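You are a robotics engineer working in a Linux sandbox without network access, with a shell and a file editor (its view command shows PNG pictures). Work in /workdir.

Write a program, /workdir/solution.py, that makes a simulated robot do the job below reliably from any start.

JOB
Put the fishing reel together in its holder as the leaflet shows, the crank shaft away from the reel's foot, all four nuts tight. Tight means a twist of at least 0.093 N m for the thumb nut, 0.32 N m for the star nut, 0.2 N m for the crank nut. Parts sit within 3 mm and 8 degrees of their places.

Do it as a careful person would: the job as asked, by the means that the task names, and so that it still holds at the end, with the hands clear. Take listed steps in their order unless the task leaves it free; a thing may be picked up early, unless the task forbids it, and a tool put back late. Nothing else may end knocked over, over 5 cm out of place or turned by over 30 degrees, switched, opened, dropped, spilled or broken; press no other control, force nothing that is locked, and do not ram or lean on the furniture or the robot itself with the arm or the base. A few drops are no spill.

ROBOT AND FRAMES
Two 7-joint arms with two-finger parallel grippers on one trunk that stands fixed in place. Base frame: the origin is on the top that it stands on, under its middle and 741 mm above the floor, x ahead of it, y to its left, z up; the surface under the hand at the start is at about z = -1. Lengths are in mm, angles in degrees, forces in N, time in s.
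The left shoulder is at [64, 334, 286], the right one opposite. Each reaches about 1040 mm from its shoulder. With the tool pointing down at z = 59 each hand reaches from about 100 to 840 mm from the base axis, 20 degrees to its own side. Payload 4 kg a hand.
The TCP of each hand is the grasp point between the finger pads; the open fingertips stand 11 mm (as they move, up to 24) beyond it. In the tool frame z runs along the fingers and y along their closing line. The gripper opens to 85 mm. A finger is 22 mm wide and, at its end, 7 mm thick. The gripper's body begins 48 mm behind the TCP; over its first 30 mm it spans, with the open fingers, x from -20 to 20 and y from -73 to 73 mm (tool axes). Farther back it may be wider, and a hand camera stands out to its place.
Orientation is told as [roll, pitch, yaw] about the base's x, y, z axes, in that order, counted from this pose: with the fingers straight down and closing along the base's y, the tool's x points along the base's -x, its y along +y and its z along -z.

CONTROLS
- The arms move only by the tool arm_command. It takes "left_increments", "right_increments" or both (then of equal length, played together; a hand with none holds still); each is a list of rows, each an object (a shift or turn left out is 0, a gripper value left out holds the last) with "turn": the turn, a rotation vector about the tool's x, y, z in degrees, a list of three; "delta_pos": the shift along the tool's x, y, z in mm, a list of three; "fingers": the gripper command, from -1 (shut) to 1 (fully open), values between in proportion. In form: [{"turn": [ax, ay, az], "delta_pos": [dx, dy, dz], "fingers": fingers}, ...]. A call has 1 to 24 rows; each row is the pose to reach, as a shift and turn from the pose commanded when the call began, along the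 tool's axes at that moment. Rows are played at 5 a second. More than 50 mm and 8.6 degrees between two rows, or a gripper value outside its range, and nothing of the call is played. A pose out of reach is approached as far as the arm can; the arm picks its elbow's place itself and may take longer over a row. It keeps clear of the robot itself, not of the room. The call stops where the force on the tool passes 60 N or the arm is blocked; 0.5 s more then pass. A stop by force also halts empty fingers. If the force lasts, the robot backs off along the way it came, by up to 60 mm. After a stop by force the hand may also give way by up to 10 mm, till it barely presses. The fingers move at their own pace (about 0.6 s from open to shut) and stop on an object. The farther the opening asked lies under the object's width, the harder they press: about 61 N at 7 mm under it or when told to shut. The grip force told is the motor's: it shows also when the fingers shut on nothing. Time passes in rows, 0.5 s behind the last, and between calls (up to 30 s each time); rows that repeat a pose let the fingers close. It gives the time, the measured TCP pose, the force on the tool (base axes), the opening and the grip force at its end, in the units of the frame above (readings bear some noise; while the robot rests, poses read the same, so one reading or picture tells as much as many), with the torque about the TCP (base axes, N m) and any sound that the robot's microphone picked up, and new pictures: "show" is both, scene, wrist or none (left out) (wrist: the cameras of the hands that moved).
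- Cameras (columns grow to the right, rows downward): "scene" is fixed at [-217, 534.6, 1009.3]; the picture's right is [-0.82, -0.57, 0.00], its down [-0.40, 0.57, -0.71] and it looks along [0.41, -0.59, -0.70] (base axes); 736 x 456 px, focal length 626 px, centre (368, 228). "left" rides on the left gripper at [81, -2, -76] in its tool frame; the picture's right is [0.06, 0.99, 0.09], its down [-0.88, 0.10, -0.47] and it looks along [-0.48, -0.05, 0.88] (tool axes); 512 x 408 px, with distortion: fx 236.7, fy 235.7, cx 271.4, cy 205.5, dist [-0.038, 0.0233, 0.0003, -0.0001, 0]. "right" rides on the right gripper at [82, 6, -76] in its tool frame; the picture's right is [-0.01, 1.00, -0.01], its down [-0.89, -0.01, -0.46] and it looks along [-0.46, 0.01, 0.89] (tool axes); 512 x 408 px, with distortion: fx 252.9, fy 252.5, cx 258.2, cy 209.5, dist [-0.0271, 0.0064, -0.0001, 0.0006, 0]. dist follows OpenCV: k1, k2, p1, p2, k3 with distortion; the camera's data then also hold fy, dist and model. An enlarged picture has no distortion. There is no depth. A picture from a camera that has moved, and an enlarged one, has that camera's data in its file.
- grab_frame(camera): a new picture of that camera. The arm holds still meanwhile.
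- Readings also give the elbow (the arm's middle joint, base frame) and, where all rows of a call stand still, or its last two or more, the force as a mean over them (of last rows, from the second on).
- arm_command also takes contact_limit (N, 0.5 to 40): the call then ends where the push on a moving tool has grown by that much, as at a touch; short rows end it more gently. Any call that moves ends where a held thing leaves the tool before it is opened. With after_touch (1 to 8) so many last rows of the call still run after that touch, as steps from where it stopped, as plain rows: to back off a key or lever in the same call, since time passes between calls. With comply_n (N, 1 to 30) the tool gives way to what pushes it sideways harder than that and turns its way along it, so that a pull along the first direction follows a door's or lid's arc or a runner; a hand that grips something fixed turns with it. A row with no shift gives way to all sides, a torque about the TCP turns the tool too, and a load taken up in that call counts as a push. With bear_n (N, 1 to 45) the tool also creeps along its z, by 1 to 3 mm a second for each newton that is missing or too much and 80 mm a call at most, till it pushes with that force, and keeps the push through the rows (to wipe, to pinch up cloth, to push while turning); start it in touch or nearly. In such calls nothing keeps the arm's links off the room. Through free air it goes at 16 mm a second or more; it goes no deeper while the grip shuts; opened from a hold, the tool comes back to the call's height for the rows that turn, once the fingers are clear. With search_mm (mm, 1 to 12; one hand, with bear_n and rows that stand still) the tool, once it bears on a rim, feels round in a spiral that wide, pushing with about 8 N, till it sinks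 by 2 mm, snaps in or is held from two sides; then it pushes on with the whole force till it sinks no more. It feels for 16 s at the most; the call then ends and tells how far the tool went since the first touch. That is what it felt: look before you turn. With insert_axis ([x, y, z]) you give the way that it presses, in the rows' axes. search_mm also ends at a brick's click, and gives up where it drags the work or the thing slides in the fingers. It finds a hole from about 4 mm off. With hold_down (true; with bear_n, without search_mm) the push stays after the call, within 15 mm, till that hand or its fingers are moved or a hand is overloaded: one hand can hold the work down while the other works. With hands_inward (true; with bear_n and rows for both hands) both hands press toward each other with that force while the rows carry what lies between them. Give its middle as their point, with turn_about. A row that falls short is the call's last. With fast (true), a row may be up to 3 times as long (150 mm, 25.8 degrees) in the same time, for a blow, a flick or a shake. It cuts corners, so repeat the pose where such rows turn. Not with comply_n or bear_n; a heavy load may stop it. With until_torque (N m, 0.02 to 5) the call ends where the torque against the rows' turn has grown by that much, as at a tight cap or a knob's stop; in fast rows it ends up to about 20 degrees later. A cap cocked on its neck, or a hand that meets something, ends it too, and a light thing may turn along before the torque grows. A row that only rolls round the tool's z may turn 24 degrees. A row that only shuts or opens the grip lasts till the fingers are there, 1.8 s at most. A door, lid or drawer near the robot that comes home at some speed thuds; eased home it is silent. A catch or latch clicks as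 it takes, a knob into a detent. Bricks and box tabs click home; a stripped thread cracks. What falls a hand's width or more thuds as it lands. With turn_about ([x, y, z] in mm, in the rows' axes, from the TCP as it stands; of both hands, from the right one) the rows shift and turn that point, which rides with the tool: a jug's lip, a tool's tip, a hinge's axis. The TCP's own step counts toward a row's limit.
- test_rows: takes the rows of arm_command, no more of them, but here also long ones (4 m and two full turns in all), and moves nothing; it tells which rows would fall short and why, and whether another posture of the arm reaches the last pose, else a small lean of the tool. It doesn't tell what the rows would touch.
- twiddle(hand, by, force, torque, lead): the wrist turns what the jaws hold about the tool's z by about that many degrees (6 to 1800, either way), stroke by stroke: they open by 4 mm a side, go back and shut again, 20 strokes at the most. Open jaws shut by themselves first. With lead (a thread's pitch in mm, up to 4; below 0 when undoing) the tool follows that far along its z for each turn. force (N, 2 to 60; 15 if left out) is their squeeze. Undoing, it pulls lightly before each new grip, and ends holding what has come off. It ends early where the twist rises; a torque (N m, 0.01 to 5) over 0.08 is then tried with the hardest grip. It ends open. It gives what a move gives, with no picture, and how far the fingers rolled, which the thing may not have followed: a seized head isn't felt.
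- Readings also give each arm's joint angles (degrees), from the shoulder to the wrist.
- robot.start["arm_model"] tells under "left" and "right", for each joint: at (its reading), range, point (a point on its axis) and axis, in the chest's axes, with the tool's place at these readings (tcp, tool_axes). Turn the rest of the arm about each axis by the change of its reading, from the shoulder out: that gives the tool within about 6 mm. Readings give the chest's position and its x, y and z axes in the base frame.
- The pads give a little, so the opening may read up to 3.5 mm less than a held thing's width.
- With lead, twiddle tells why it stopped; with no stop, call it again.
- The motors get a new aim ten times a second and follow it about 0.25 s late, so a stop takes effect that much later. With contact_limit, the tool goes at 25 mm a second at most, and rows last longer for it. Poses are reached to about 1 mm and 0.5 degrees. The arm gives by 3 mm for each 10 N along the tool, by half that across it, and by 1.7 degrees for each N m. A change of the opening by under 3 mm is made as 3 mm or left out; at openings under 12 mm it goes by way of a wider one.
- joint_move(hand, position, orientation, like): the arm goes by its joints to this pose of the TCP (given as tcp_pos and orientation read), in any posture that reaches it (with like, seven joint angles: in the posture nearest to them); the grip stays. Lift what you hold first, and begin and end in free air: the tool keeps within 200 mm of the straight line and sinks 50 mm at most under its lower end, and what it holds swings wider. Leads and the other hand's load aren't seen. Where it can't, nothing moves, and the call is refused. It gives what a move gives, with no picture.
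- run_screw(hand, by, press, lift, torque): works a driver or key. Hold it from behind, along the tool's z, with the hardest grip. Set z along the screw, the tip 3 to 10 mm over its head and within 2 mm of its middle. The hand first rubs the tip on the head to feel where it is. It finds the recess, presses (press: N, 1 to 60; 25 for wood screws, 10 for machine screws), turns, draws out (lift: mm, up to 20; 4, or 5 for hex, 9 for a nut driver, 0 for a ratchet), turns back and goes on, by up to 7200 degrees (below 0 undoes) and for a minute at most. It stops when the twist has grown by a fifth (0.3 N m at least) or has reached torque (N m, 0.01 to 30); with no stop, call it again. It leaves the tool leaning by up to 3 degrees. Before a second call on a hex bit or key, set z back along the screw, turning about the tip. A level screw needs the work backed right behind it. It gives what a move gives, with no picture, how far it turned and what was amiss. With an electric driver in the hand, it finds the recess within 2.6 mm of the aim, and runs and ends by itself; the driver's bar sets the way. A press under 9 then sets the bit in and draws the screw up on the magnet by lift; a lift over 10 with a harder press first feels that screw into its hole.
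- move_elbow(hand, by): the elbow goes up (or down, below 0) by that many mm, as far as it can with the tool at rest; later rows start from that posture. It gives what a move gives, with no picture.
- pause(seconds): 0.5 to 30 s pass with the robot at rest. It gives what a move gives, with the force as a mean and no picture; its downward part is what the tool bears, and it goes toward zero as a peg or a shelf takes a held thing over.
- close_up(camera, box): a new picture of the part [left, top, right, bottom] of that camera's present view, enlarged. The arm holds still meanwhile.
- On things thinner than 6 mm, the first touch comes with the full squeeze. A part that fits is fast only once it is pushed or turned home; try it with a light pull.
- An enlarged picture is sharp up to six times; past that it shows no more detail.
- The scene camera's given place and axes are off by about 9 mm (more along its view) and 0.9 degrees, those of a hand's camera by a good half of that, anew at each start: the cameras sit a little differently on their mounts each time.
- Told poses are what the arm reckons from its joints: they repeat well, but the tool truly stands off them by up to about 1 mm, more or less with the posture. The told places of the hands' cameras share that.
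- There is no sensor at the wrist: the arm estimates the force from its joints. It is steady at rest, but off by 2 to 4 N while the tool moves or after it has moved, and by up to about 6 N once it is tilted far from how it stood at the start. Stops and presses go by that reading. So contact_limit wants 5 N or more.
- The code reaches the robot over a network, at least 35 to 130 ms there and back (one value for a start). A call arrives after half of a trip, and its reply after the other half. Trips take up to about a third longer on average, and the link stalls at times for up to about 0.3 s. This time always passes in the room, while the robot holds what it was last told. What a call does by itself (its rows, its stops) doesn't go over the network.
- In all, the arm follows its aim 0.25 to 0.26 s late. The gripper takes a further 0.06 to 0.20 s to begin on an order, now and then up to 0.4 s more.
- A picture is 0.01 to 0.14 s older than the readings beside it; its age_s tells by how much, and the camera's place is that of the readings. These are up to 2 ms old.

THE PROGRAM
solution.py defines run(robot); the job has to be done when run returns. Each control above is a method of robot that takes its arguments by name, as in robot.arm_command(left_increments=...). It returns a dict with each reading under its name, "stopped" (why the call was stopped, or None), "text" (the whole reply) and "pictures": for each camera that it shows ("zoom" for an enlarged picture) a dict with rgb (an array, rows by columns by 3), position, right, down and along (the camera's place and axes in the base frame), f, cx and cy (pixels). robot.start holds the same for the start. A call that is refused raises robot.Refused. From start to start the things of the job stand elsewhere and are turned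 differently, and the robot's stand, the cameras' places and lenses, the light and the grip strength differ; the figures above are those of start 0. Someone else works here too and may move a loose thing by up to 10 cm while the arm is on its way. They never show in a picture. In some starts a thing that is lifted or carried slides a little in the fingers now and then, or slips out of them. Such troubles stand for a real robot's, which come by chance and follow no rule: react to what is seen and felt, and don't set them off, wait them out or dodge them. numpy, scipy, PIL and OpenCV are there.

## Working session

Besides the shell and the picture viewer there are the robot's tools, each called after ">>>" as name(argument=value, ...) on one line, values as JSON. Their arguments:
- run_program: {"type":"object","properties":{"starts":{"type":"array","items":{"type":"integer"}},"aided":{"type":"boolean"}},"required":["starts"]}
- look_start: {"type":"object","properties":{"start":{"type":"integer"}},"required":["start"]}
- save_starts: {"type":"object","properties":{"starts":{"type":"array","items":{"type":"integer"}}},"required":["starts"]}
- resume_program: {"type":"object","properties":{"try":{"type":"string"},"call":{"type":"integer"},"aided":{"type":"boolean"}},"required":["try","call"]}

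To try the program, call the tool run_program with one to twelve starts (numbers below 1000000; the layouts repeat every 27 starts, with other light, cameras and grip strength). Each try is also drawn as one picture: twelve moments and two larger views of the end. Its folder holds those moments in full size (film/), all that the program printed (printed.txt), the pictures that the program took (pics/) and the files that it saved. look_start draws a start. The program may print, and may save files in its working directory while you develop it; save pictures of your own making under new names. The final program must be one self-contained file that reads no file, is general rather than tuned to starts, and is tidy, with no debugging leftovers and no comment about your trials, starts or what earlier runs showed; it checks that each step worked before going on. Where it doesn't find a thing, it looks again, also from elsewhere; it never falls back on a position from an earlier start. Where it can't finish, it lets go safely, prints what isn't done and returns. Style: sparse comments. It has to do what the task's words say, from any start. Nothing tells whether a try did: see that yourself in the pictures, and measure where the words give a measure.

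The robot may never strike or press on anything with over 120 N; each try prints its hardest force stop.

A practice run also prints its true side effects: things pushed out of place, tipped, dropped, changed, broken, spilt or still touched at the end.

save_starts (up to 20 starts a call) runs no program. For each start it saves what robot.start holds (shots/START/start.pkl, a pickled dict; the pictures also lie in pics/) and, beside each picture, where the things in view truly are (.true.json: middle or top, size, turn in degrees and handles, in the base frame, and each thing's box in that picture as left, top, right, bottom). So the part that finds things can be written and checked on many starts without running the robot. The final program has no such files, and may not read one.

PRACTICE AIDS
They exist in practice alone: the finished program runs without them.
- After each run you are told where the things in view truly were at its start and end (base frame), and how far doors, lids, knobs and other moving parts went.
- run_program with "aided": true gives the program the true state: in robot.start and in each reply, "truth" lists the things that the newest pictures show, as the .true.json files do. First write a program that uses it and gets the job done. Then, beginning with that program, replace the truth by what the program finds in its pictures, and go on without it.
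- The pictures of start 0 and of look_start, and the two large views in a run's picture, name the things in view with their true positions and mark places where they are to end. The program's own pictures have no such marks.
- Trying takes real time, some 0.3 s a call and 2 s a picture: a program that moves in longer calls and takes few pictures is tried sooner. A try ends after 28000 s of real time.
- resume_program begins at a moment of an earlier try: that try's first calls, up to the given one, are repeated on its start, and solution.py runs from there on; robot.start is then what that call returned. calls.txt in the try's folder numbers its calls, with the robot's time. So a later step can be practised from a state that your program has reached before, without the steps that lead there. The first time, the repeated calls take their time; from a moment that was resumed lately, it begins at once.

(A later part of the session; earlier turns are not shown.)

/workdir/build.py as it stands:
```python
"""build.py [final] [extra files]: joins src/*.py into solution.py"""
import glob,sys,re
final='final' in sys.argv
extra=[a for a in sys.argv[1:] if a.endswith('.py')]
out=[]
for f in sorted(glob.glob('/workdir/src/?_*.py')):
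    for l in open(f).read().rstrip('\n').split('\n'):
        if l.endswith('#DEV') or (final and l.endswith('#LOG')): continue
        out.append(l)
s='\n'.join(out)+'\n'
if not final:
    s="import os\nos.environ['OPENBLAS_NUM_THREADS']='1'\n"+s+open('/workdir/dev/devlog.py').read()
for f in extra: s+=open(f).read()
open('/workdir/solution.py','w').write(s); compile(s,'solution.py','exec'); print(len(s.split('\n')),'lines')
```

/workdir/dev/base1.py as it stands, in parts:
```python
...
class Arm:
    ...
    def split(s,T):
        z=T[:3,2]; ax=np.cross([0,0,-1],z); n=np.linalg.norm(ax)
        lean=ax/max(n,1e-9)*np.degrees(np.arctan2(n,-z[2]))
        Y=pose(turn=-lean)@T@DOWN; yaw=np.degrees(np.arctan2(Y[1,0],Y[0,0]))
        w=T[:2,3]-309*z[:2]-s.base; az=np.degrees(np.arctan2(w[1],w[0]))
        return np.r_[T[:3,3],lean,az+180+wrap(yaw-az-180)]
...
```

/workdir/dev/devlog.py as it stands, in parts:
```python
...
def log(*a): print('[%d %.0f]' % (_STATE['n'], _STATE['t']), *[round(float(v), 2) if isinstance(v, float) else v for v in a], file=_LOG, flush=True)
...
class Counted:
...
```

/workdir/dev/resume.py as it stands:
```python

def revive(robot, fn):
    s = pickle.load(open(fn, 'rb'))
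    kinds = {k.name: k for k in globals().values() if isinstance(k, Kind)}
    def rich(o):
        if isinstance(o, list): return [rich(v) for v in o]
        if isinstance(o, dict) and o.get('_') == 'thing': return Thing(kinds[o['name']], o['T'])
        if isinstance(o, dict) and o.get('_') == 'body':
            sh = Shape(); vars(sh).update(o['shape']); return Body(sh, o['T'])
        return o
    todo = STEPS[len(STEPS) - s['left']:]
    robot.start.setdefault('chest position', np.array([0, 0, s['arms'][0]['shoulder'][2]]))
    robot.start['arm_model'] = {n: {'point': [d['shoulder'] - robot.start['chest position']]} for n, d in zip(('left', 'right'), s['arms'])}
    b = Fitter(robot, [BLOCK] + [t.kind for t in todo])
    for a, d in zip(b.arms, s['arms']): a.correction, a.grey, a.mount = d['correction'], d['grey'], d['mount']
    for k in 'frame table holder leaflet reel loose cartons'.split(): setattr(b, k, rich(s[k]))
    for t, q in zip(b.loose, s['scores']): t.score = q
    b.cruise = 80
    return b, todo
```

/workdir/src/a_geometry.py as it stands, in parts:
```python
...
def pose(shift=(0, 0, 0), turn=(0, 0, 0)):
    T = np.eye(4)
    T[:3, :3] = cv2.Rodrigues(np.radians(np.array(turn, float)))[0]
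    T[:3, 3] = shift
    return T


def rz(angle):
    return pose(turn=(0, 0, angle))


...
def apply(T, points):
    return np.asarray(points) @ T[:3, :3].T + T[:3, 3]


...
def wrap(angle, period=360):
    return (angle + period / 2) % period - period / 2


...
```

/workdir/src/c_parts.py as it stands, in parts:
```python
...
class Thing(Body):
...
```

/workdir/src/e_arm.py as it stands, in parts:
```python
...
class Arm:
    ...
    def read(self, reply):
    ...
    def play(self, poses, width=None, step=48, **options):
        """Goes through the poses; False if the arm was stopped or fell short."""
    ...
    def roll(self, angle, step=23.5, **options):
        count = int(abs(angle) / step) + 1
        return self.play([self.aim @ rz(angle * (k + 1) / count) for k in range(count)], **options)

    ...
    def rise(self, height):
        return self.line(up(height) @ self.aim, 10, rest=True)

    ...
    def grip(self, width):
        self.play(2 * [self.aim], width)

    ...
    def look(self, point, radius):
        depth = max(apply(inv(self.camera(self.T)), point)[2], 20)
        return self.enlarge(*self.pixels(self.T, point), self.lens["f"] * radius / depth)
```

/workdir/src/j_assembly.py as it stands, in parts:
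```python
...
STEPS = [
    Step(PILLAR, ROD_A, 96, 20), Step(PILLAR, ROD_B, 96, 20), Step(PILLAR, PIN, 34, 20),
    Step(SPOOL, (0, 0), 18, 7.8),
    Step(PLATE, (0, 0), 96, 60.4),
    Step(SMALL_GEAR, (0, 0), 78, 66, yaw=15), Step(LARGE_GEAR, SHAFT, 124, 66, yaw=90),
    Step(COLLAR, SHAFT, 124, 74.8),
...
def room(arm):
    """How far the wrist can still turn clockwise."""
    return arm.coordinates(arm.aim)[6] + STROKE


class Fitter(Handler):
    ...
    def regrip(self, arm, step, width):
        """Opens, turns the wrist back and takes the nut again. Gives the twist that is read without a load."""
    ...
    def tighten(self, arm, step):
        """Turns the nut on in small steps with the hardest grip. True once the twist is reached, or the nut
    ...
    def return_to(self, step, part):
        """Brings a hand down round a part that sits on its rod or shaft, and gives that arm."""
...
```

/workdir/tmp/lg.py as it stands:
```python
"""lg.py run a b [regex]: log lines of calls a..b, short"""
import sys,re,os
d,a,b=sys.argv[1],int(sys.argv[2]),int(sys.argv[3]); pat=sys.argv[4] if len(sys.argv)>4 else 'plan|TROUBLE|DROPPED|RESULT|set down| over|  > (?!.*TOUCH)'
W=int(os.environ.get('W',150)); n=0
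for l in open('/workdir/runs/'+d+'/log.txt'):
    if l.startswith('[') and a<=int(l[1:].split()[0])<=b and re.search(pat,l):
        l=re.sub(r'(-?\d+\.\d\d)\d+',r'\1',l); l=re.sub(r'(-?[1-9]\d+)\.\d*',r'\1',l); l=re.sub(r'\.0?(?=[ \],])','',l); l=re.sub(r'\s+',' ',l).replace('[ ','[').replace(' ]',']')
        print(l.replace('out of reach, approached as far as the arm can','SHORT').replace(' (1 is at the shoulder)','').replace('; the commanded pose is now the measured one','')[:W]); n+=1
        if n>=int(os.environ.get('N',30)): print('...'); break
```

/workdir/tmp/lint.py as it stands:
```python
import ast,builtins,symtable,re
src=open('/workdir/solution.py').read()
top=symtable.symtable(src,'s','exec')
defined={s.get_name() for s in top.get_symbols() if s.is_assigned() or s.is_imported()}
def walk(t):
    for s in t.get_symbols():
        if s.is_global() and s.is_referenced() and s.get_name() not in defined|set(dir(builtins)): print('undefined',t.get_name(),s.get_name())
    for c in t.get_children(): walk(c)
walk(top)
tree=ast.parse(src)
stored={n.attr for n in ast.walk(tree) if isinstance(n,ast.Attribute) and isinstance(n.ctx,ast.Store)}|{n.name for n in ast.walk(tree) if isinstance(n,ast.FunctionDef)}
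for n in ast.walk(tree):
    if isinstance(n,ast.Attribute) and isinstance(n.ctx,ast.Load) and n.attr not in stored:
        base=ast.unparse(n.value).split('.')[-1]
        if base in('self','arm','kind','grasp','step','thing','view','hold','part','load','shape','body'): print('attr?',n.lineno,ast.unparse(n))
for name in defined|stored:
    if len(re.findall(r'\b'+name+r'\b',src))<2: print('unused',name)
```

```bash
cd /workdir && W=100 python3 - <<'E'
import re
L=open('/workdir/runs/044_start211/log.txt').read().split('\n')
print([l[:60] for l in L if ' turn ' in l][-1:], [l[:60] for l in L if 'seen' in l][-1:], [l[:50] for l in L if ' plan ' in l][-1:])
E
cat > dev/x11.py <<'E'

def run(robot):
    robot = Counted(robot)
    b, todo = revive(robot, '/workdir/runs/044_start211/state_1246.pkl')
    step = STEPS[-1]; part = Thing(step.kind, pose((*step.at, step.home))); b.reel.append(part)
    arm = b.return_to(step, part)
    place = apply(b.frame, part.middle)
    def yaw():
        arm.look(place, 20)
        c = [t for t in _STATE['truth'] if t['name'] == 'crank nut']
        f = [t for t in _STATE['truth'] if t['name'] == 'gear cover']
        return c[0]['yaw'] - f[0]['yaw']
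    y0 = yaw()
    rows = []
    for width in (step.opening, 0):
        b.regrip(arm, step, step.opening); arm.roll(20); arm.grip(width); arm.grip(width)
        out = []
        for k in range(16):
            arm.play(2 * [arm.aim @ rz(13.75)]); out.append(arm.twist)
        rows.append(np.array(out))
    print(arm.name, (100 * rows[0]).round(), (100 * (rows[1] - rows[0])).round(), round(-wrap(yaw() - y0)))
    for limit, pace in ((0.3, 23.5), (0.3, 23.5), (0.4, 23.5), (0.4, 23.5), (0.5, 23.5), (0.6, 23.5), (0.7, 23.5), (0.7, 23.5)):
        b.regrip(arm, step, step.opening); arm.roll(20); arm.grip(0); arm.grip(0); idle = arm.twist
        r = robot.pause(seconds=0.5)
        before = room(arm)
        ok = arm.roll(140, pace, until_torque=limit)
        print(limit, pace, 'STOP' * (not ok), 'went', round(before - room(arm)), 'nut', round(-wrap(yaw() - y0)), 'twist', round(arm.twist - idle, 2), r[arm.name + '_finger_force'], (inv(b.frame) @ arm.T)[:3, 3].round(1))
    arm.grip(step.opening); arm.rise(70)
E
python3 build.py dev/resume.py dev/x11.py
```

```text
['[1358 1863]    turn 12.2 -0.03 0.01 [-0.1  1.8 -0.2] 19.2'] ['[1363 1868]   seen 0.47 [ 1.44  1.13  0.25  0.15  0.02 -0.  '] ['[1246 1678]  plan right crank nut [ 529.28 -291.18']
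2411 lines
```

>>> resume_program(try="044_start211", call=1372, aided=true)

```text
start 211: the program ran to its end; ended at 2060 s after 145 calls; force stops 0; side effects: none; picture: runs/048_start211/film.png
truly, at the start (base frame, mm): spacer pillar middle [361.0, -48.0, 18.0], turned -120.0 degrees; spacer pillar middle [279.0, 150.0, 18.0], turned 81.0 degrees; spacer pillar middle [228.0, -148.0, 18.0], turned 81.0 degrees; line spool middle [256.0, 195.0, 33.0], turned 41.0 degrees; bridge plate middle [519.0, -147.0, 30.0], turned -95.0 degrees; small gear middle [490.0, -396.0, 4.0], turned 156.0 degrees; large gear middle [314.0, 58.0, 3.0], turned 55.0 degrees; drag collar middle [211.0, -381.0, 8.0], turned -58.0 degrees; gear cover middle [316.0, -535.0, 12.0], turned -43.0 degrees; double crank middle [226.0, -224.0, 14.0], turned 179.0 degrees; thumb nut middle [252.0, -301.0, 5.0], turned 50.0 degrees; thumb nut middle [286.0, 20.0, 5.0], turned 35.0 degrees; star nut middle [460.0, -283.0, 4.0], turned -144.0 degrees; crank nut middle [529.0, -290.0, 7.0], turned 10.0 degrees; leaflet middle [698.0, -156.0, 131.0], turned -91.0 degrees; spool block middle [508.0, 29.0, 11.0], turned -72.0 degrees
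truly, at the end (base frame, mm): spacer pillar middle [370.0, -214.0, 54.0], turned -141.0 degrees; spacer pillar middle [333.0, -172.0, 54.0], turned -45.0 degrees; spacer pillar middle [376.0, -137.0, 54.0], turned 96.0 degrees; line spool middle [372.0, -176.0, 57.0], turned -24.0 degrees; bridge plate middle [372.0, -176.0, 106.0], turned -95.0 degrees; gear cover middle [372.0, -176.0, 93.0], turned -95.0 degrees; double crank middle [348.0, -174.0, 135.0], turned -92.0 degrees; thumb nut middle [369.0, -215.0, 105.0], turned 107.0 degrees; thumb nut middle [375.0, -137.0, 105.0], turned 95.0 degrees; star nut middle [348.0, -174.0, 114.0], turned 52.0 degrees; crank nut middle [348.0, -174.0, 136.0], turned 98.0 degrees; reel frame middle [377.0, -176.0, 62.0], turned -94.0 degrees; spool block middle [508.0, 29.0, 11.0], turned -72.0 degrees; leaflet middle [698.0, -156.0, 131.0], turned -91.0 degrees
left [-19. -30. -19. -57.  -8. -13. -26. -44. -31. -17. -27. -21. -11. -31. -22. -18.] [ 7. 25. 24. 56.  5. 20. 24. 44. 12.  9. 12. 24.  6. 31.  9.  9.] 1
0.3 23.5  went 140 nut 1 twist -0.05 33.1 [  0.1 -23.5 141.4]
0.3 23.5 STOP went 100 nut 2 twist -0.37 32.7 [  1.  -23.  141.9]
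0.4 23.5 STOP went 9 nut 2 twist -0.08 33.2 [  2.6 -25.2 141.6]
0.4 23.5 STOP went 35 nut 2 twist -0.28 32.5 [  1.6 -23.5 141.4]
0.5 23.5  went 140 nut 2 twist 0.26 32.7 [ -1.2 -23.  142.8]
0.6 23.5  went 140 nut 3 twist 0.31 33.0 [ -1.  -24.  141.6]
0.7 23.5  went 140 nut 3 twist 0.41 32.7 [ -0.3 -22.9 141.8]
0.7 23.5  went 140 nut 3 twist 0.19 33.0 [ -0.6 -23.4 141.4]
```

```bash
cd /workdir && cat > dev/x11.py <<'E'

def run(robot):
    robot = Counted(robot)
    b, todo = revive(robot, '/workdir/runs/044_start211/state_1246.pkl')
    step = STEPS[-1]; part = Thing(step.kind, pose((*step.at, step.home))); b.reel.append(part)
    arm = b.return_to(step, part)
    place = apply(b.frame, part.middle)
    def yaw():
        arm.look(place, 20)
        c = [t for t in _STATE['truth'] if t['name'] == 'crank nut']
        f = [t for t in _STATE['truth'] if t['name'] == 'gear cover']
        return c[0]['yaw'] - f[0]['yaw']
    y0 = yaw()
    nut = lambda: round(-wrap(yaw() - y0))
    def loosen():
        for k in range(4):
            b.regrip(arm, step, step.opening); arm.roll(200); arm.grip(0)
            for j in range(5):
                arm.roll(-40)
                if nut() < -50: return print('loose', k, j, nut())
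    def stroke(width, pace=8, n=1):
        for _ in range(n):
            b.regrip(arm, step, step.opening); arm.roll(20); arm.grip(width); arm.grip(width)
            arm.roll(150, pace)
            r = robot.pause(seconds=0.5)
            print('width', width, 'pace', pace, 'nut', nut(), arm.width, r[arm.name + '_finger_force'], (inv(b.frame) @ arm.T)[:3, 3].round(1))
    loosen()
    for width in (20.6, 20.2, 19.8, 19.4, 19, 18, 16, 0): stroke(width)
    stroke(0, 23.5, 2)
    arm.grip(step.opening); arm.rise(70)
E
python3 build.py dev/resume.py dev/x11.py
```

```text
2413 lines
```

>>> resume_program(try="044_start211", call=1372, aided=true)

```text
start 211: the program ran to its end; ended at 2065 s after 129 calls; force stops 0; side effects: none; picture: runs/049_start211/film.png
truly, at the start (base frame, mm): spacer pillar middle [361.0, -48.0, 18.0], turned -120.0 degrees; spacer pillar middle [279.0, 150.0, 18.0], turned 81.0 degrees; spacer pillar middle [228.0, -148.0, 18.0], turned 81.0 degrees; line spool middle [256.0, 195.0, 33.0], turned 41.0 degrees; bridge plate middle [519.0, -147.0, 30.0], turned -95.0 degrees; small gear middle [490.0, -396.0, 4.0], turned 156.0 degrees; large gear middle [314.0, 58.0, 3.0], turned 55.0 degrees; drag collar middle [211.0, -381.0, 8.0], turned -58.0 degrees; gear cover middle [316.0, -535.0, 12.0], turned -43.0 degrees; double crank middle [226.0, -224.0, 14.0], turned 179.0 degrees; thumb nut middle [252.0, -301.0, 5.0], turned 50.0 degrees; thumb nut middle [286.0, 20.0, 5.0], turned 35.0 degrees; star nut middle [460.0, -283.0, 4.0], turned -144.0 degrees; crank nut middle [529.0, -290.0, 7.0], turned 10.0 degrees; leaflet middle [698.0, -156.0, 131.0], turned -91.0 degrees; spool block middle [508.0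, 29.0, 11.0], turned -72.0 degrees
truly, at the end (base frame, mm): spacer pillar middle [370.0, -214.0, 54.0], turned -141.0 degrees; spacer pillar middle [333.0, -172.0, 54.0], turned -44.0 degrees; spacer pillar middle [376.0, -137.0, 54.0], turned 96.0 degrees; line spool middle [372.0, -176.0, 57.0], turned -24.0 degrees; bridge plate middle [372.0, -176.0, 106.0], turned -95.0 degrees; gear cover middle [372.0, -176.0, 93.0], turned -95.0 degrees; double crank middle [348.0, -174.0, 135.0], turned -91.0 degrees; thumb nut middle [369.0, -215.0, 105.0], turned 107.0 degrees; thumb nut middle [375.0, -137.0, 105.0], turned 95.0 degrees; star nut middle [348.0, -174.0, 114.0], turned 52.0 degrees; crank nut middle [348.0, -174.0, 136.0], turned 92.0 degrees; reel frame middle [377.0, -176.0, 62.0], turned -94.0 degrees; spool block middle [508.0, 29.0, 11.0], turned -72.0 degrees; leaflet middle [698.0, -156.0, 131.0], turned -91.0 degrees
loose 0 1 -54
width 20.6 pace 8 nut -36 20.8 0.6 [  0.9 -24.2 141.1]
width 20.2 pace 8 nut -30 20.8 0.5 [ -0.1 -24.1 141.4]
width 19.8 pace 8 nut -29 20.4 0.8 [  1.  -24.1 141.6]
width 19.4 pace 8 nut -25 20.0 1.4 [  1.6 -24.1 141.9]
width 19 pace 8 nut -22 19.6 2.7 [  0.7 -23.4 141.2]
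width 18 pace 8 nut -3 19.6 18.4 [  0.9 -23.5 141. ]
width 16 pace 8 nut -2 19.6 19.7 [  0.2 -23.1 140.9]
width 0 pace 8 nut 8 19.6 32.5 [  0.1 -23.4 140.4]
width 0 pace 23.5 nut 9 19.6 32.4 [  0.1 -22.2 141.2]
width 0 pace 23.5 nut 9 20.0 32.9 [ -0.2 -22.1 141.5]
```

```bash
cd /workdir && python3 - <<'E'
s=open('dev/x11.py').read()
s=s[:s.index("    loosen()\n    for width")]+'''    for method in 'ABCDABCD':
        loosen()
        if method == 'A':
            print('A', b.tighten(arm, step), nut())
        elif method == 'D':
            b.regrip(arm, step, step.opening); arm.roll(20); arm.grip(0); arm.grip(0)
            t0 = _STATE['t']
            arm.read(robot.arm_command(**{arm.name + '_increments': [{'turn': [0, 0, a]} for a in (25, 50, 75, 100, 125, 150, 150)]}, fast=True)); arm.aim = arm.T
            print('D', nut(), _STATE['t'] - t0)
        else:
            stroke(0, 8 if method == 'B' else 23.5)
    arm.grip(step.opening); arm.rise(70)
'''
s=s.replace("for a in (25, 50, 75, 100, 125, 150, 150)]}, fast=True)); arm.aim = arm.T","for a in (25, 50, 75, 100, 125, 150, 150)]}, fast=True)); arm.aim = arm.T")
open('dev/x11.py','w').write(s)
E
python3 build.py dev/resume.py dev/x11.py
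```

```text
2421 lines
```

>>> resume_program(try="044_start211", call=1372, aided=true)

```text
start 211: the program ran to its end; ended at 2114 s after 192 calls; force stops 0; side effects: none; picture: runs/050_start211/film.png
truly, at the start (base frame, mm): spacer pillar middle [361.0, -48.0, 18.0], turned -120.0 degrees; spacer pillar middle [279.0, 150.0, 18.0], turned 81.0 degrees; spacer pillar middle [228.0, -148.0, 18.0], turned 81.0 degrees; line spool middle [256.0, 195.0, 33.0], turned 41.0 degrees; bridge plate middle [519.0, -147.0, 30.0], turned -95.0 degrees; small gear middle [490.0, -396.0, 4.0], turned 156.0 degrees; large gear middle [314.0, 58.0, 3.0], turned 55.0 degrees; drag collar middle [211.0, -381.0, 8.0], turned -58.0 degrees; gear cover middle [316.0, -535.0, 12.0], turned -43.0 degrees; double crank middle [226.0, -224.0, 14.0], turned 179.0 degrees; thumb nut middle [252.0, -301.0, 5.0], turned 50.0 degrees; thumb nut middle [286.0, 20.0, 5.0], turned 35.0 degrees; star nut middle [460.0, -283.0, 4.0], turned -144.0 degrees; crank nut middle [529.0, -290.0, 7.0], turned 10.0 degrees; leaflet middle [698.0, -156.0, 131.0], turned -91.0 degrees; spool block middle [508.0, 29.0, 11.0], turned -72.0 degrees
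truly, at the end (base frame, mm): spacer pillar middle [370.0, -214.0, 54.0], turned -141.0 degrees; spacer pillar middle [333.0, -172.0, 54.0], turned -45.0 degrees; spacer pillar middle [376.0, -137.0, 54.0], turned 96.0 degrees; line spool middle [372.0, -176.0, 57.0], turned -24.0 degrees; bridge plate middle [372.0, -176.0, 106.0], turned -95.0 degrees; gear cover middle [372.0, -176.0, 93.0], turned -95.0 degrees; double crank middle [348.0, -174.0, 135.0], turned -92.0 degrees; thumb nut middle [369.0, -215.0, 105.0], turned 107.0 degrees; thumb nut middle [375.0, -137.0, 105.0], turned 95.0 degrees; star nut middle [348.0, -174.0, 114.0], turned 52.0 degrees; crank nut middle [348.0, -174.0, 136.0], turned 102.0 degrees; reel frame middle [377.0, -176.0, 62.0], turned -94.0 degrees; spool block middle [508.0, 29.0, 11.0], turned -72.0 degrees; leaflet middle [698.0, -156.0, 131.0], turned -91.0 degrees
loose 0 1 -54
A True -2
loose 0 1 -78
width 0 pace 8 nut -2 19.2 32.6 [  1.2 -23.9 141.1]
loose 0 1 -59
width 0 pace 23.5 nut -1 20.0 32.8 [ -0.3 -22.4 141.8]
loose 0 1 -70
D -1 2.599999999999909
loose 0 1 -78
A True -2
loose 0 1 -78
width 0 pace 8 nut -2 19.2 32.9 [  0.6 -23.7 140.9]
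loose 0 1 -59
width 0 pace 23.5 nut -1 20.0 32.9 [ -0.7 -23.3 141.6]
loose 0 1 -70
D -1 2.599999999999909
```

```bash
cd /workdir; python3 build.py && python3 tmp/lint.py | grep -v "undefined top"; rm -rf old/src_051; cp -r src old/src_051; diff old/src_044/j_assembly.py src/j_assembly.py; tail -5 solution.py
```

```text
2364 lines
unused __getattr__
88c88
<                 if step.kind is COVER and 1.1 < proud < 4:
---
>                 if step.kind in (PLATE, COVER) and 1.1 < proud < step.entry - step.seat - 6:
class Capped(BaseException): pass
_run = run
def run(robot):
    try: _run(robot)
    except Capped: print('CAPPED'); finish()
```

>>> run_program(starts=[217,218,219,220,221,222,224,225,226,227])

```text
start 217: the program ran to its end; ended at 1869 s after 1296 calls; force stops 0; side effects: none; picture: runs/051_start217/film.png
truly, at the start (base frame, mm): spacer pillar middle [359.0, 39.0, 17.0], turned 14.0 degrees; spacer pillar middle [507.0, -66.0, 17.0], turned 1.0 degrees; spacer pillar middle [465.0, -66.0, 17.0], turned 77.0 degrees; line spool middle [178.0, -113.0, 30.0], turned 61.0 degrees; bridge plate middle [49.0, -182.0, 29.0], turned 40.0 degrees; small gear middle [233.0, -208.0, 3.0], turned 59.0 degrees; large gear middle [303.0, 94.0, 2.0], turned 142.0 degrees; drag collar middle [493.0, -140.0, 7.0], turned -22.0 degrees; gear cover middle [562.0, -345.0, 11.0], turned -115.0 degrees; double crank middle [411.0, -192.0, 13.0], turned -63.0 degrees; thumb nut middle [142.0, 78.0, 4.0], turned 138.0 degrees; thumb nut middle [374.0, 7.0, 4.0], turned -64.0 degrees; star nut middle [272.0, -373.0, 3.0], turned -18.0 degrees; crank nut middle [553.0, -136.0, 6.0], turned -25.0 degrees; leaflet middle [535.0, 164.0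, 130.0], turned -43.0 degrees; reel frame middle [299.0, -76.0, 61.0], turned -46.0 degrees
truly, at the end (base frame, mm): spacer pillar middle [265.0, -104.0, 53.0], turned 56.0 degrees; spacer pillar middle [268.0, -49.0, 53.0], turned 44.0 degrees; spacer pillar middle [320.0, -107.0, 53.0], turned 43.0 degrees; line spool middle [294.0, -78.0, 56.0], turned 39.0 degrees; bridge plate middle [295.0, -78.0, 105.0], turned -48.0 degrees; drag collar middle [276.0, -95.0, 97.0], turned -7.0 degrees; gear cover middle [294.0, -78.0, 92.0], turned -48.0 degrees; double crank middle [277.0, -94.0, 134.0], turned -48.0 degrees; thumb nut middle [268.0, -49.0, 104.0], turned -161.0 degrees; thumb nut middle [320.0, -108.0, 104.0], turned 50.0 degrees; star nut middle [277.0, -94.0, 113.0], turned 10.0 degrees; crank nut middle [277.0, -94.0, 135.0], turned 90.0 degrees; float carton middle [235.0, 450.0, 82.0], turned -38.0 degrees; leaflet middle [535.0, 164.0, 130.0], turned -43.0 degrees
Trying anew: the left arm was held up on its way.
Trying anew: the left arm was held up on its way.

start 218: the program ran to its end; ended at 1710 s after 1154 calls; force stops 0; side effects: none; picture: runs/051_start218/film.png
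truly, at the start (base frame, mm): spacer pillar middle [349.0, 86.0, 11.0], turned 101.0 degrees; spacer pillar middle [139.0, 90.0, 11.0], turned -43.0 degrees; spacer pillar middle [169.0, -145.0, 11.0], turned 149.0 degrees; line spool middle [317.0, 252.0, 26.0], turned 120.0 degrees; bridge plate middle [-54.0, 168.0, 23.0], turned 63.0 degrees; small gear middle [173.0, 321.0, -3.0], turned 48.0 degrees; large gear middle [202.0, 89.0, -4.0], turned 110.0 degrees; drag collar middle [279.0, -237.0, 1.0], turned -3.0 degrees; gear cover middle [421.0, -121.0, 5.0], turned -132.0 degrees; double crank middle [375.0, 141.0, 7.0], turned -67.0 degrees; thumb nut middle [500.0, -29.0, -2.0], turned -7.0 degrees; thumb nut middle [475.0, -272.0, -2.0], turned -63.0 degrees; star nut middle [597.0, -181.0, -3.0], turned 96.0 degrees; crank nut middle [102.0, 90.0, 0.0], turned 140.0 degrees; float carton middle [267.0, 515.0, 131.0], turned -162.0 degrees; leaflet middle [586.0, 145.0, 124.0], turned -48.0 degrees
truly, at the end (base frame, mm): spacer pillar middle [306.0, -40.0, 47.0], turned 106.0 degrees; spacer pillar middle [252.0, -31.0, 47.0], turned -7.0 degrees; line spool middle [283.0, -9.0, 50.0], turned -174.0 degrees; bridge plate middle [284.0, -9.0, 99.0], turned -54.0 degrees; drag collar middle [265.0, -23.0, 91.0], turned -72.0 degrees; gear cover middle [283.0, -9.0, 86.0], turned -54.0 degrees; double crank middle [265.0, -23.0, 128.0], turned -55.0 degrees; thumb nut middle [261.0, 23.0, 98.0], turned 56.0 degrees; thumb nut middle [306.0, -40.0, 98.0], turned -10.0 degrees; star nut middle [264.0, -23.0, 107.0], turned -167.0 degrees; crank nut middle [264.0, -23.0, 129.0], turned 170.0 degrees; float carton middle [267.0, 515.0, 131.0], turned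 -162.0 degrees

start 219: the program ran to its end; ended at 1530 s after 1075 calls; force stops 0; side effects: none; picture: runs/051_start219/film.png
truly, at the start (base frame, mm): spacer pillar middle [432.0, 293.0, 16.0], turned -55.0 degrees; spacer pillar middle [570.0, -33.0, 16.0], turned 174.0 degrees; spacer pillar middle [514.0, -125.0, 16.0], turned 147.0 degrees; line spool middle [208.0, 127.0, 31.0], turned -41.0 degrees; bridge plate middle [117.0, -33.0, 28.0], turned 16.0 degrees; small gear middle [479.0, -344.0, 2.0], turned 158.0 degrees; large gear middle [370.0, 285.0, 1.0], turned -70.0 degrees; drag collar middle [454.0, -190.0, 6.0], turned -138.0 degrees; gear cover middle [380.0, -342.0, 10.0], turned -132.0 degrees; double crank middle [527.0, -253.0, 12.0], turned -77.0 degrees; thumb nut middle [496.0, -75.0, 3.0], turned -128.0 degrees; thumb nut middle [551.0, -119.0, 3.0], turned 46.0 degrees; star nut middle [515.0, 68.0, 2.0], turned -5.0 degrees; crank nut middle [285.0, -266.0, 5.0], turned 76.0 degrees; reel frame middle [372.0, -44.0, 60.0], turned -89.0 degrees; float carton middle [663.0, 384.0, 46.0], turned 52.0 degrees
truly, at the end (base frame, mm): spacer pillar middle [328.0, -41.0, 52.0], turned -102.0 degrees; spacer pillar middle [368.0, -3.0, 52.0], turned 173.0 degrees; spacer pillar middle [366.0, -81.0, 52.0], turned 85.0 degrees; line spool middle [367.0, -43.0, 55.0], turned -29.0 degrees; bridge plate middle [367.0, -43.0, 104.0], turned -91.0 degrees; large gear middle [344.0, -42.0, 82.0], turned -129.0 degrees; drag collar middle [344.0, -42.0, 96.0], turned -155.0 degrees; gear cover middle [367.0, -42.0, 91.0], turned -92.0 degrees; double crank middle [343.0, -42.0, 133.0], turned 88.0 degrees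; thumb nut middle [366.0, -81.0, 103.0], turned -114.0 degrees; thumb nut middle [368.0, -3.0, 103.0], turned 129.0 degrees; star nut middle [343.0, -42.0, 112.0], turned 68.0 degrees; crank nut middle [343.0, -42.0, 134.0], turned 172.0 degrees

start 220: the program ran to its end; ended at 2454 s after 1696 calls; force stops 0; side effects: none; picture: runs/051_start220/film.png
truly, at the start (base frame, mm): spacer pillar middle [419.0, -200.0, -3.0], turned -93.0 degrees; spacer pillar middle [184.0, -247.0, 11.0], turned -176.0 degrees; spacer pillar middle [317.0, -305.0, 11.0], turned -21.0 degrees; line spool middle [471.0, -244.0, 26.0], turned 24.0 degrees; bridge plate middle [136.0, 53.0, 23.0], turned 88.0 degrees; small gear middle [226.0, 9.0, -3.0], turned -68.0 degrees; large gear middle [394.0, -395.0, -4.0], turned 75.0 degrees; drag collar middle [384.0, -480.0, 1.0], turned 1.0 degrees; gear cover middle [267.0, -526.0, 5.0], turned -96.0 degrees; double crank middle [444.0, -557.0, 7.0], turned -79.0 degrees; thumb nut middle [233.0, -55.0, -2.0], turned -90.0 degrees; thumb nut middle [145.0, -326.0, -2.0], turned 160.0 degrees; star nut middle [347.0, -363.0, -3.0], turned -31.0 degrees; crank nut middle [355.0, -121.0, 0.0], turned -95.0 degrees; fishing line carton middle [609.0, -702.0, 141.0], turned -10.0 degrees; spool block middle [410.0, -22.0, 4.0], turned -72.0 degrees
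truly, at the end (base frame, mm): spacer pillar middle [283.0, -191.0, 47.0], turned 90.0 degrees; spacer pillar middle [290.0, -246.0, 47.0], turned -173.0 degrees; spacer pillar middle [337.0, -185.0, 47.0], turned 16.0 degrees; line spool middle [313.0, -215.0, 50.0], turned 61.0 degrees; bridge plate middle [313.0, -216.0, 99.0], turned -128.0 degrees; small gear middle [313.0, -215.0, 79.0], turned -27.0 degrees; large gear middle [294.0, -201.0, 78.0], turned 57.0 degrees; drag collar middle [294.0, -201.0, 92.0], turned -4.0 degrees; gear cover middle [313.0, -215.0, 87.0], turned -128.0 degrees; double crank middle [295.0, -201.0, 128.0], turned 48.0 degrees; thumb nut middle [338.0, -185.0, 98.0], turned -3.0 degrees; thumb nut middle [289.0, -246.0, 98.0], turned 113.0 degrees; star nut middle [294.0, -201.0, 107.0], turned 71.0 degrees; crank nut middle [294.0, -201.0, 129.0], turned -147.0 degrees
Trying anew: the left arm was held up on its way.
Trying anew: the right arm was held up on its way.
Trying anew: the star nut has moved.
Trying anew: the left arm was held up on its way.

start 221: the program ran to its end; ended at 2208 s after 1459 calls; force stops 0; side effects: none; picture: runs/051_start221/film.png
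truly, at the start (base frame, mm): spacer pillar middle [496.0, -284.0, 14.0], turned -152.0 degrees; spacer pillar middle [482.0, -13.0, 0.0], turned -137.0 degrees; spacer pillar middle [319.0, -120.0, 14.0], turned 53.0 degrees; line spool middle [426.0, -290.0, 29.0], turned 93.0 degrees; bridge plate middle [196.0, 74.0, 26.0], turned 96.0 degrees; small gear middle [423.0, -168.0, 0.0], turned 8.0 degrees; large gear middle [456.0, 18.0, -2.0], turned -49.0 degrees; drag collar middle [224.0, -36.0, 3.0], turned 4.0 degrees; gear cover middle [167.0, -539.0, 7.0], turned 51.0 degrees; double crank middle [292.0, -388.0, 9.0], turned -18.0 degrees; thumb nut middle [174.0, -224.0, 1.0], turned -34.0 degrees; thumb nut middle [447.0, -400.0, 1.0], turned -94.0 degrees; star nut middle [257.0, -449.0, 0.0], turned -154.0 degrees; crank nut middle [359.0, -444.0, 2.0], turned -128.0 degrees; fishing line carton middle [639.0, -693.0, 144.0], turned 165.0 degrees; leaflet middle [624.0, -193.0, 126.0], turned -84.0 degrees
truly, at the end (base frame, mm): spacer pillar middle [284.0, -284.0, 50.0], turned -114.0 degrees; spacer pillar middle [245.0, -245.0, 50.0], turned 74.0 degrees; spacer pillar middle [284.0, -206.0, 50.0], turned 38.0 degrees; line spool middle [284.0, -245.0, 53.0], turned -176.0 degrees; bridge plate middle [283.0, -245.0, 102.0], turned -90.0 degrees; small gear middle [284.0, -244.0, 82.0], turned 37.0 degrees; large gear middle [260.0, -246.0, 80.0], turned -4.0 degrees; drag collar middle [260.0, -245.0, 94.0], turned 66.0 degrees; gear cover middle [284.0, -244.0, 89.0], turned -90.0 degrees; double crank middle [259.0, -245.0, 131.0], turned -89.0 degrees; thumb nut middle [284.0, -284.0, 101.0], turned -138.0 degrees; thumb nut middle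 [283.0, -206.0, 101.0], turned 40.0 degrees; star nut middle [259.0, -245.0, 110.0], turned -171.0 degrees; crank nut middle [259.0, -245.0, 132.0], turned -99.0 degrees
Trying anew: the right arm was held up on its way.

start 222: the program ran to its end; ended at 3195 s after 3259 calls; force stops 0; side effects: none; picture: runs/051_start222/film.png
truly, at the start (base frame, mm): spacer pillar middle [211.0, -49.0, 16.0], turned 142.0 degrees; spacer pillar middle [181.0, -224.0, 16.0], turned 132.0 degrees; spacer pillar middle [482.0, 120.0, 16.0], turned -33.0 degrees; line spool middle [486.0, -358.0, 31.0], turned 178.0 degrees; bridge plate middle [311.0, 122.0, 28.0], turned -144.0 degrees; small gear middle [342.0, -540.0, 2.0], turned -84.0 degrees; large gear middle [430.0, -563.0, 0.0], turned 96.0 degrees; drag collar middle [263.0, -13.0, 5.0], turned 169.0 degrees; gear cover middle [179.0, -558.0, 9.0], turned -16.0 degrees; double crank middle [198.0, -359.0, 11.0], turned -101.0 degrees; thumb nut middle [342.0, -112.0, 3.0], turned 69.0 degrees; thumb nut middle [360.0, -371.0, 3.0], turned -51.0 degrees; star nut middle [410.0, -361.0, 2.0], turned 51.0 degrees; crank nut middle [520.0, -221.0, 4.0], turned 74.0 degrees; reel frame middle [356.0, -214.0, 60.0], turned -91.0 degrees; spool block middle [376.0, 8.0, 9.0], turned -123.0 degrees
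truly, at the end (base frame, mm): spacer pillar middle [312.0, -211.0, 52.0], turned 127.0 degrees; spacer pillar middle [352.0, -175.0, 52.0], turned 141.0 degrees; spacer pillar middle [349.0, -252.0, 52.0], turned -66.0 degrees; line spool middle [351.0, -213.0, 55.0], turned -95.0 degrees; bridge plate middle [351.0, -213.0, 104.0], turned -93.0 degrees; large gear middle [327.0, -212.0, 82.0], turned 117.0 degrees; drag collar middle [327.0, -212.0, 96.0], turned -137.0 degrees; gear cover middle [350.0, -213.0, 91.0], turned -93.0 degrees; double crank middle [198.0, -359.0, 11.0], turned -101.0 degrees; thumb nut middle [51.0, -25.0, 5.0], turned 10.0 degrees; thumb nut middle [352.0, -174.0, 103.0], turned -72.0 degrees; star nut middle [410.0, -361.0, 2.0], turned 51.0 degrees; crank nut middle [520.0, -221.0, 4.0], turned 74.0 degrees
Trying anew: the right arm was held up on its way.
Trying anew: no thumb nut was found.
Trying anew: no thumb nut was found.
Trying anew: the left arm was held up on its way.
Trying anew: no thumb nut was found.
Trying anew: no thumb nut was found.
Trying anew: no thumb nut was found.
Stopped: no thumb nut was found. Not fitted: thumb nut, star nut, crank, crank nut.

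start 224: the program ran to its end; ended at 1683 s after 1115 calls; force stops 0; side effects: none; picture: runs/051_start224/film.png
truly, at the start (base frame, mm): spacer pillar middle [598.0, 98.0, 14.0], turned -134.0 degrees; spacer pillar middle [451.0, 42.0, 14.0], turned 176.0 degrees; spacer pillar middle [707.0, 407.0, 14.0], turned -19.0 degrees; line spool middle [568.0, 180.0, 29.0], turned 73.0 degrees; bridge plate middle [579.0, 456.0, 26.0], turned -46.0 degrees; small gear middle [540.0, 315.0, 0.0], turned -133.0 degrees; large gear middle [379.0, 350.0, -1.0], turned 25.0 degrees; drag collar middle [276.0, 95.0, 4.0], turned -94.0 degrees; gear cover middle [282.0, -36.0, 8.0], turned 17.0 degrees; double crank middle [429.0, -127.0, 10.0], turned 150.0 degrees; thumb nut middle [464.0, -42.0, 1.0], turned -122.0 degrees; thumb nut middle [268.0, 248.0, 1.0], turned 53.0 degrees; star nut middle [433.0, -3.0, 0.0], turned -162.0 degrees; crank nut middle [324.0, 71.0, 3.0], turned -112.0 degrees; leaflet middle [686.0, -13.0, 127.0], turned -128.0 degrees; spool block middle [653.0, 292.0, 7.0], turned -108.0 degrees
truly, at the end (base frame, mm): spacer pillar middle [457.0, 222.0, 50.0], turned -70.0 degrees; spacer pillar middle [401.0, 219.0, 50.0], turned -105.0 degrees; spacer pillar middle [406.0, 163.0, 50.0], turned -61.0 degrees; line spool middle [431.0, 192.0, 53.0], turned 135.0 degrees; bridge plate middle [431.0, 192.0, 102.0], turned -131.0 degrees; small gear middle [431.0, 192.0, 82.0], turned 170.0 degrees; large gear middle [414.0, 209.0, 81.0], turned -108.0 degrees; drag collar middle [413.0, 209.0, 95.0], turned -76.0 degrees; gear cover middle [431.0, 193.0, 90.0], turned -132.0 degrees; double crank middle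 [413.0, 209.0, 132.0], turned 47.0 degrees; thumb nut middle [457.0, 222.0, 101.0], turned -24.0 degrees; thumb nut middle [405.0, 163.0, 101.0], turned 53.0 degrees; star nut middle [413.0, 208.0, 110.0], turned -49.0 degrees; crank nut middle [413.0, 208.0, 133.0], turned 19.0 degrees; fishing line carton middle [396.0, -382.0, 34.0], turned -122.0 degrees

start 225: the program ran to its end; ended at 1617 s after 1100 calls; force stops 0; side effects: none; picture: runs/051_start225/film.png
truly, at the start (base frame, mm): spacer pillar middle [443.0, -89.0, 12.0], turned -162.0 degrees; spacer pillar middle [482.0, 56.0, 12.0], turned -97.0 degrees; spacer pillar middle [489.0, 239.0, 12.0], turned 121.0 degrees; line spool middle [450.0, -203.0, 27.0], turned 140.0 degrees; bridge plate middle [381.0, 344.0, 24.0], turned -16.0 degrees; small gear middle [219.0, 198.0, -2.0], turned 77.0 degrees; large gear middle [120.0, -236.0, -3.0], turned -59.0 degrees; drag collar middle [194.0, -106.0, 2.0], turned -24.0 degrees; gear cover middle [391.0, -369.0, 6.0], turned -75.0 degrees; double crank middle [257.0, -171.0, 8.0], turned 47.0 degrees; thumb nut middle [525.0, 54.0, -1.0], turned 83.0 degrees; thumb nut middle [261.0, 92.0, -1.0], turned 82.0 degrees; star nut middle [459.0, 9.0, -2.0], turned 88.0 degrees; crank nut middle [343.0, 96.0, 1.0], turned -64.0 degrees; leaflet middle [661.0, 64.0, 125.0], turned -80.0 degrees; fishing line carton middle [717.0, -491.0, 32.0], turned -91.0 degrees
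truly, at the end (base frame, mm): spacer pillar middle [312.0, -44.0, 48.0], turned 141.0 degrees; spacer pillar middle [353.0, -81.0, 48.0], turned -49.0 degrees; spacer pillar middle [350.0, -3.0, 48.0], turned 94.0 degrees; line spool middle [351.0, -42.0, 51.0], turned -145.0 degrees; bridge plate middle [351.0, -43.0, 100.0], turned -88.0 degrees; drag collar middle [327.0, -43.0, 92.0], turned 53.0 degrees; gear cover middle [351.0, -43.0, 87.0], turned -88.0 degrees; double crank middle [328.0, -44.0, 129.0], turned 94.0 degrees; thumb nut middle [353.0, -81.0, 99.0], turned -4.0 degrees; thumb nut middle [350.0, -3.0, 99.0], turned 160.0 degrees; star nut middle [327.0, -44.0, 108.0], turned -167.0 degrees; crank nut middle [327.0, -44.0, 130.0], turned 32.0 degrees

start 226: the program ran to its end; ended at 1677 s after 1160 calls; force stops 0; side effects: none; picture: runs/051_start226/film.png
truly, at the start (base frame, mm): spacer pillar middle [371.0, -341.0, 35.0], turned -148.0 degrees; spacer pillar middle [483.0, -93.0, 19.0], turned -35.0 degrees; spacer pillar middle [549.0, -351.0, 19.0], turned 73.0 degrees; line spool middle [195.0, -146.0, 34.0], turned 86.0 degrees; bridge plate middle [210.0, 22.0, 31.0], turned 16.0 degrees; small gear middle [399.0, -541.0, 5.0], turned 145.0 degrees; large gear middle [532.0, -311.0, 4.0], turned -73.0 degrees; drag collar middle [352.0, -655.0, 9.0], turned -36.0 degrees; gear cover middle [480.0, -400.0, 13.0], turned 178.0 degrees; double crank middle [540.0, -514.0, 15.0], turned -91.0 degrees; thumb nut middle [352.0, -131.0, 6.0], turned 133.0 degrees; thumb nut middle [250.0, -197.0, 6.0], turned 105.0 degrees; star nut middle [307.0, -420.0, 5.0], turned -121.0 degrees; crank nut middle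 [518.0, -190.0, 8.0], turned 164.0 degrees; leaflet middle [706.0, -170.0, 132.0], turned -90.0 degrees; spool block middle [413.0, -67.0, 12.0], turned -77.0 degrees
truly, at the end (base frame, mm): spacer pillar middle [374.0, -232.0, 55.0], turned -27.0 degrees; spacer pillar middle [376.0, -309.0, 55.0], turned -48.0 degrees; spacer pillar middle [336.0, -272.0, 55.0], turned 45.0 degrees; line spool middle [375.0, -270.0, 58.0], turned 60.0 degrees; bridge plate middle [375.0, -271.0, 107.0], turned -89.0 degrees; large gear middle [351.0, -271.0, 86.0], turned -94.0 degrees; drag collar middle [351.0, -271.0, 99.0], turned 6.0 degrees; gear cover middle [375.0, -271.0, 94.0], turned -89.0 degrees; double crank middle [351.0, -272.0, 136.0], turned 81.0 degrees; thumb nut middle [376.0, -310.0, 106.0], turned 100.0 degrees; star nut middle [351.0, -271.0, 115.0], turned -154.0 degrees; crank nut middle [351.0, -271.0, 137.0], turned -3.0 degrees
Trying anew: the right arm was held up on its way.

start 227: the program ran to its end; ended at 1612 s after 1091 calls; force stops 0; side effects: none; picture: runs/051_start227/film.png
truly, at the start (base frame, mm): spacer pillar middle [450.0, -120.0, 19.0], turned -136.0 degrees; spacer pillar middle [519.0, -338.0, 19.0], turned 104.0 degrees; spacer pillar middle [322.0, -152.0, 19.0], turned 96.0 degrees; line spool middle [620.0, -193.0, 34.0], turned 172.0 degrees; bridge plate middle [381.0, -381.0, 31.0], turned -134.0 degrees; small gear middle [381.0, -138.0, 5.0], turned -172.0 degrees; large gear middle [478.0, 18.0, 4.0], turned -164.0 degrees; drag collar middle [658.0, -364.0, 9.0], turned -59.0 degrees; gear cover middle [536.0, -521.0, 13.0], turned 51.0 degrees; double crank middle [812.0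, -306.0, 15.0], turned 133.0 degrees; thumb nut middle [473.0, -447.0, 6.0], turned -22.0 degrees; thumb nut middle [298.0, -302.0, 6.0], turned 113.0 degrees; star nut middle [860.0, -435.0, 5.0], turned -74.0 degrees; crank nut middle [607.0, -386.0, 8.0], turned -111.0 degrees; leaflet middle [678.0, 43.0, 132.0], turned -40.0 degrees; spool block middle [405.0, -18.0, 12.0], turned -49.0 degrees
truly, at the end (base frame, mm): spacer pillar middle [461.0, -207.0, 55.0], turned -75.0 degrees; spacer pillar middle [463.0, -262.0, 55.0], turned -166.0 degrees; spacer pillar middle [518.0, -261.0, 55.0], turned 67.0 degrees; line spool middle [490.0, -234.0, 58.0], turned 114.0 degrees; bridge plate middle [490.0, -233.0, 107.0], turned -43.0 degrees; small gear middle [489.0, -234.0, 87.0], turned -128.0 degrees; large gear middle [473.0, -250.0, 86.0], turned -132.0 degrees; drag collar middle [474.0, -251.0, 99.0], turned -12.0 degrees; gear cover middle [490.0, -234.0, 94.0], turned -43.0 degrees; double crank middle [473.0, -251.0, 136.0], turned 132.0 degrees; thumb nut middle [462.0, -207.0, 106.0], turned 89.0 degrees; thumb nut middle [518.0, -260.0, 106.0], turned -16.0 degrees; star nut middle [474.0, -251.0, 115.0], turned -101.0 degrees; crank nut middle [474.0, -251.0, 137.0], turned -37.0 degrees; float carton middle [348.0, 287.0, 49.0], turned -78.0 degrees
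```

```bash
cd /workdir/tmp; for s in 217 218 219 220 221 222 224 225 226 227; do python3 st.py 051_start$s | cut -c1-260; done; W=170 N=40 python3 lg.py 051_start222 760 900 'STEP|plan|TROUBLE|hop|gripped|>'
```

```text
051_start217 3 spool@316 137s: study(.6>.56 21x) L22>0^ study(.54>.6 0x) L1
9 thumb nut@640 206s: R0 retry6.46 retry6.13 retry7.76 retry7.92 retry7.84
11 star nut@884 396s: L0>0 slip !on_its_way^ study(.56>.57 0x) L0>0 slip !on_its_way^ study(.56>.58 0x) L0
051_start218 
051_start219 
051_start220 0 pillar@239 174s: study(.5>.59 90x) L0 slip !on_its_way^ study(.57>.57 89x) L0
2 pillar@448 169s: L90>89c29^ study(.49>.53 90x) L90>0 L0
8 gear cover@793 158s: R0>0 R0 slip !on_its_way^ study(.69>.6 0x) R0
11 star nut@1160 268s: R0>0 !nut_has_moved^ study(.5>.57 0x) L0
13 crank nut@1383 484s: R0>0 L0 slip !on_its_way^ study(.51>.52 179x) R180>90c21^ study(.43>.49 89x) R90>0 R0
051_start221 0 pillar@234 120s: study(.64>.63 89x) L0
12 crank@1155 195s: R0>0 slip !on_its_way^ study(.45>.44 91x) R91>0 R0
13 crank nut@1288 287s: R0>0-lost^ study(.57>.55 0x) R0>0 R0
051_start222 10 thumb nut@752 2195s: R0>0 slip !on_its_way^^^ study(.33>.36 89x)^^ L90>90c26^^^ study(.36>.26 89x)^^^^^^^ study(.56> 0x)^^ study(.43>.09 0x)^^^^^^ study(.41>.1 90x)^^^^^ study(.48>.19 89x) !nut_was_found^^^^^ study(.49>.18 89x)^^^^^^ study(.33>
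051_start224 
051_start225 
051_start226 8 gear cover@510 95s: R0-lost^ study(.66>.61 0x) R0
13 crank nut@979 292s: study(.56>.51 0x) R0 slip !on_its_way^ study(.56>.56 0x) R0
051_start227 
[766 1026] gripped 17 0.53 [-0.02 -1.35 -0.11 0.03 -0.2 -0.07] bias [0.72 -0.05 -0.85 0.09 0.33 -0.16] at [-8.13 -0.42 21] 
[769 1028] > stopped in row 2 (right hand): the held thing left the tool 
[769 1028] TROUBLE the right arm was held up on its way 
[773 1034] hop right 13 1.5 0.7 0.54 
[774 1036] hop right 20 1.8 1.4 0.24 
[775 1037] hop right 6.9 1.1 1.5 0.71 
[776 1042] hop right 84 4.9 6.6 0.85 
[777 1044] hop right 34 2.3 2.94 0.52 
[781 1050] hop left 30 2.3 2.5 0.41 
[829 1076] hop left 21 1.9 0.34 0.63 
[836 1088] hop left 115 6.7 1.5 0.52 
[839 1091] studied thumb nut 90 0.33 -> 89 0.36 [337 -93 4.73] 
[868 1102] STEP 10 thumb nut 
[868 1102] plan left thumb nut [337 -93 4.73] slant 90 spin -89 tilt 90 later -90 open 32 cost 26 relay 
[871 1126] hop left 209 11 0.9 0.3 
[872 1128] hop left 19 1.7 0.9 0.63 
[873 1129] hop left 11 1.4 1 0.92 
[883 1141] gripped 17 0.61 [-0.23 0.3 -0.07 -0 -0.1 0.15] bias [0.52 0.01 -0.66 -0 -0.42 0.3] at [0.37 -0.14 16] 
[887 1148] hop left 51 3.4 0.6 0.74 
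[892 1155] > stopped in row 11 (left hand): TOUCH 
[896 1161] hop left 19 1.7 0.9 0.77 
[897 1163] hop left 19 1.8 1.3 0.76 
[898 1166] hop left 53 3.5 1.2 0.43 
```

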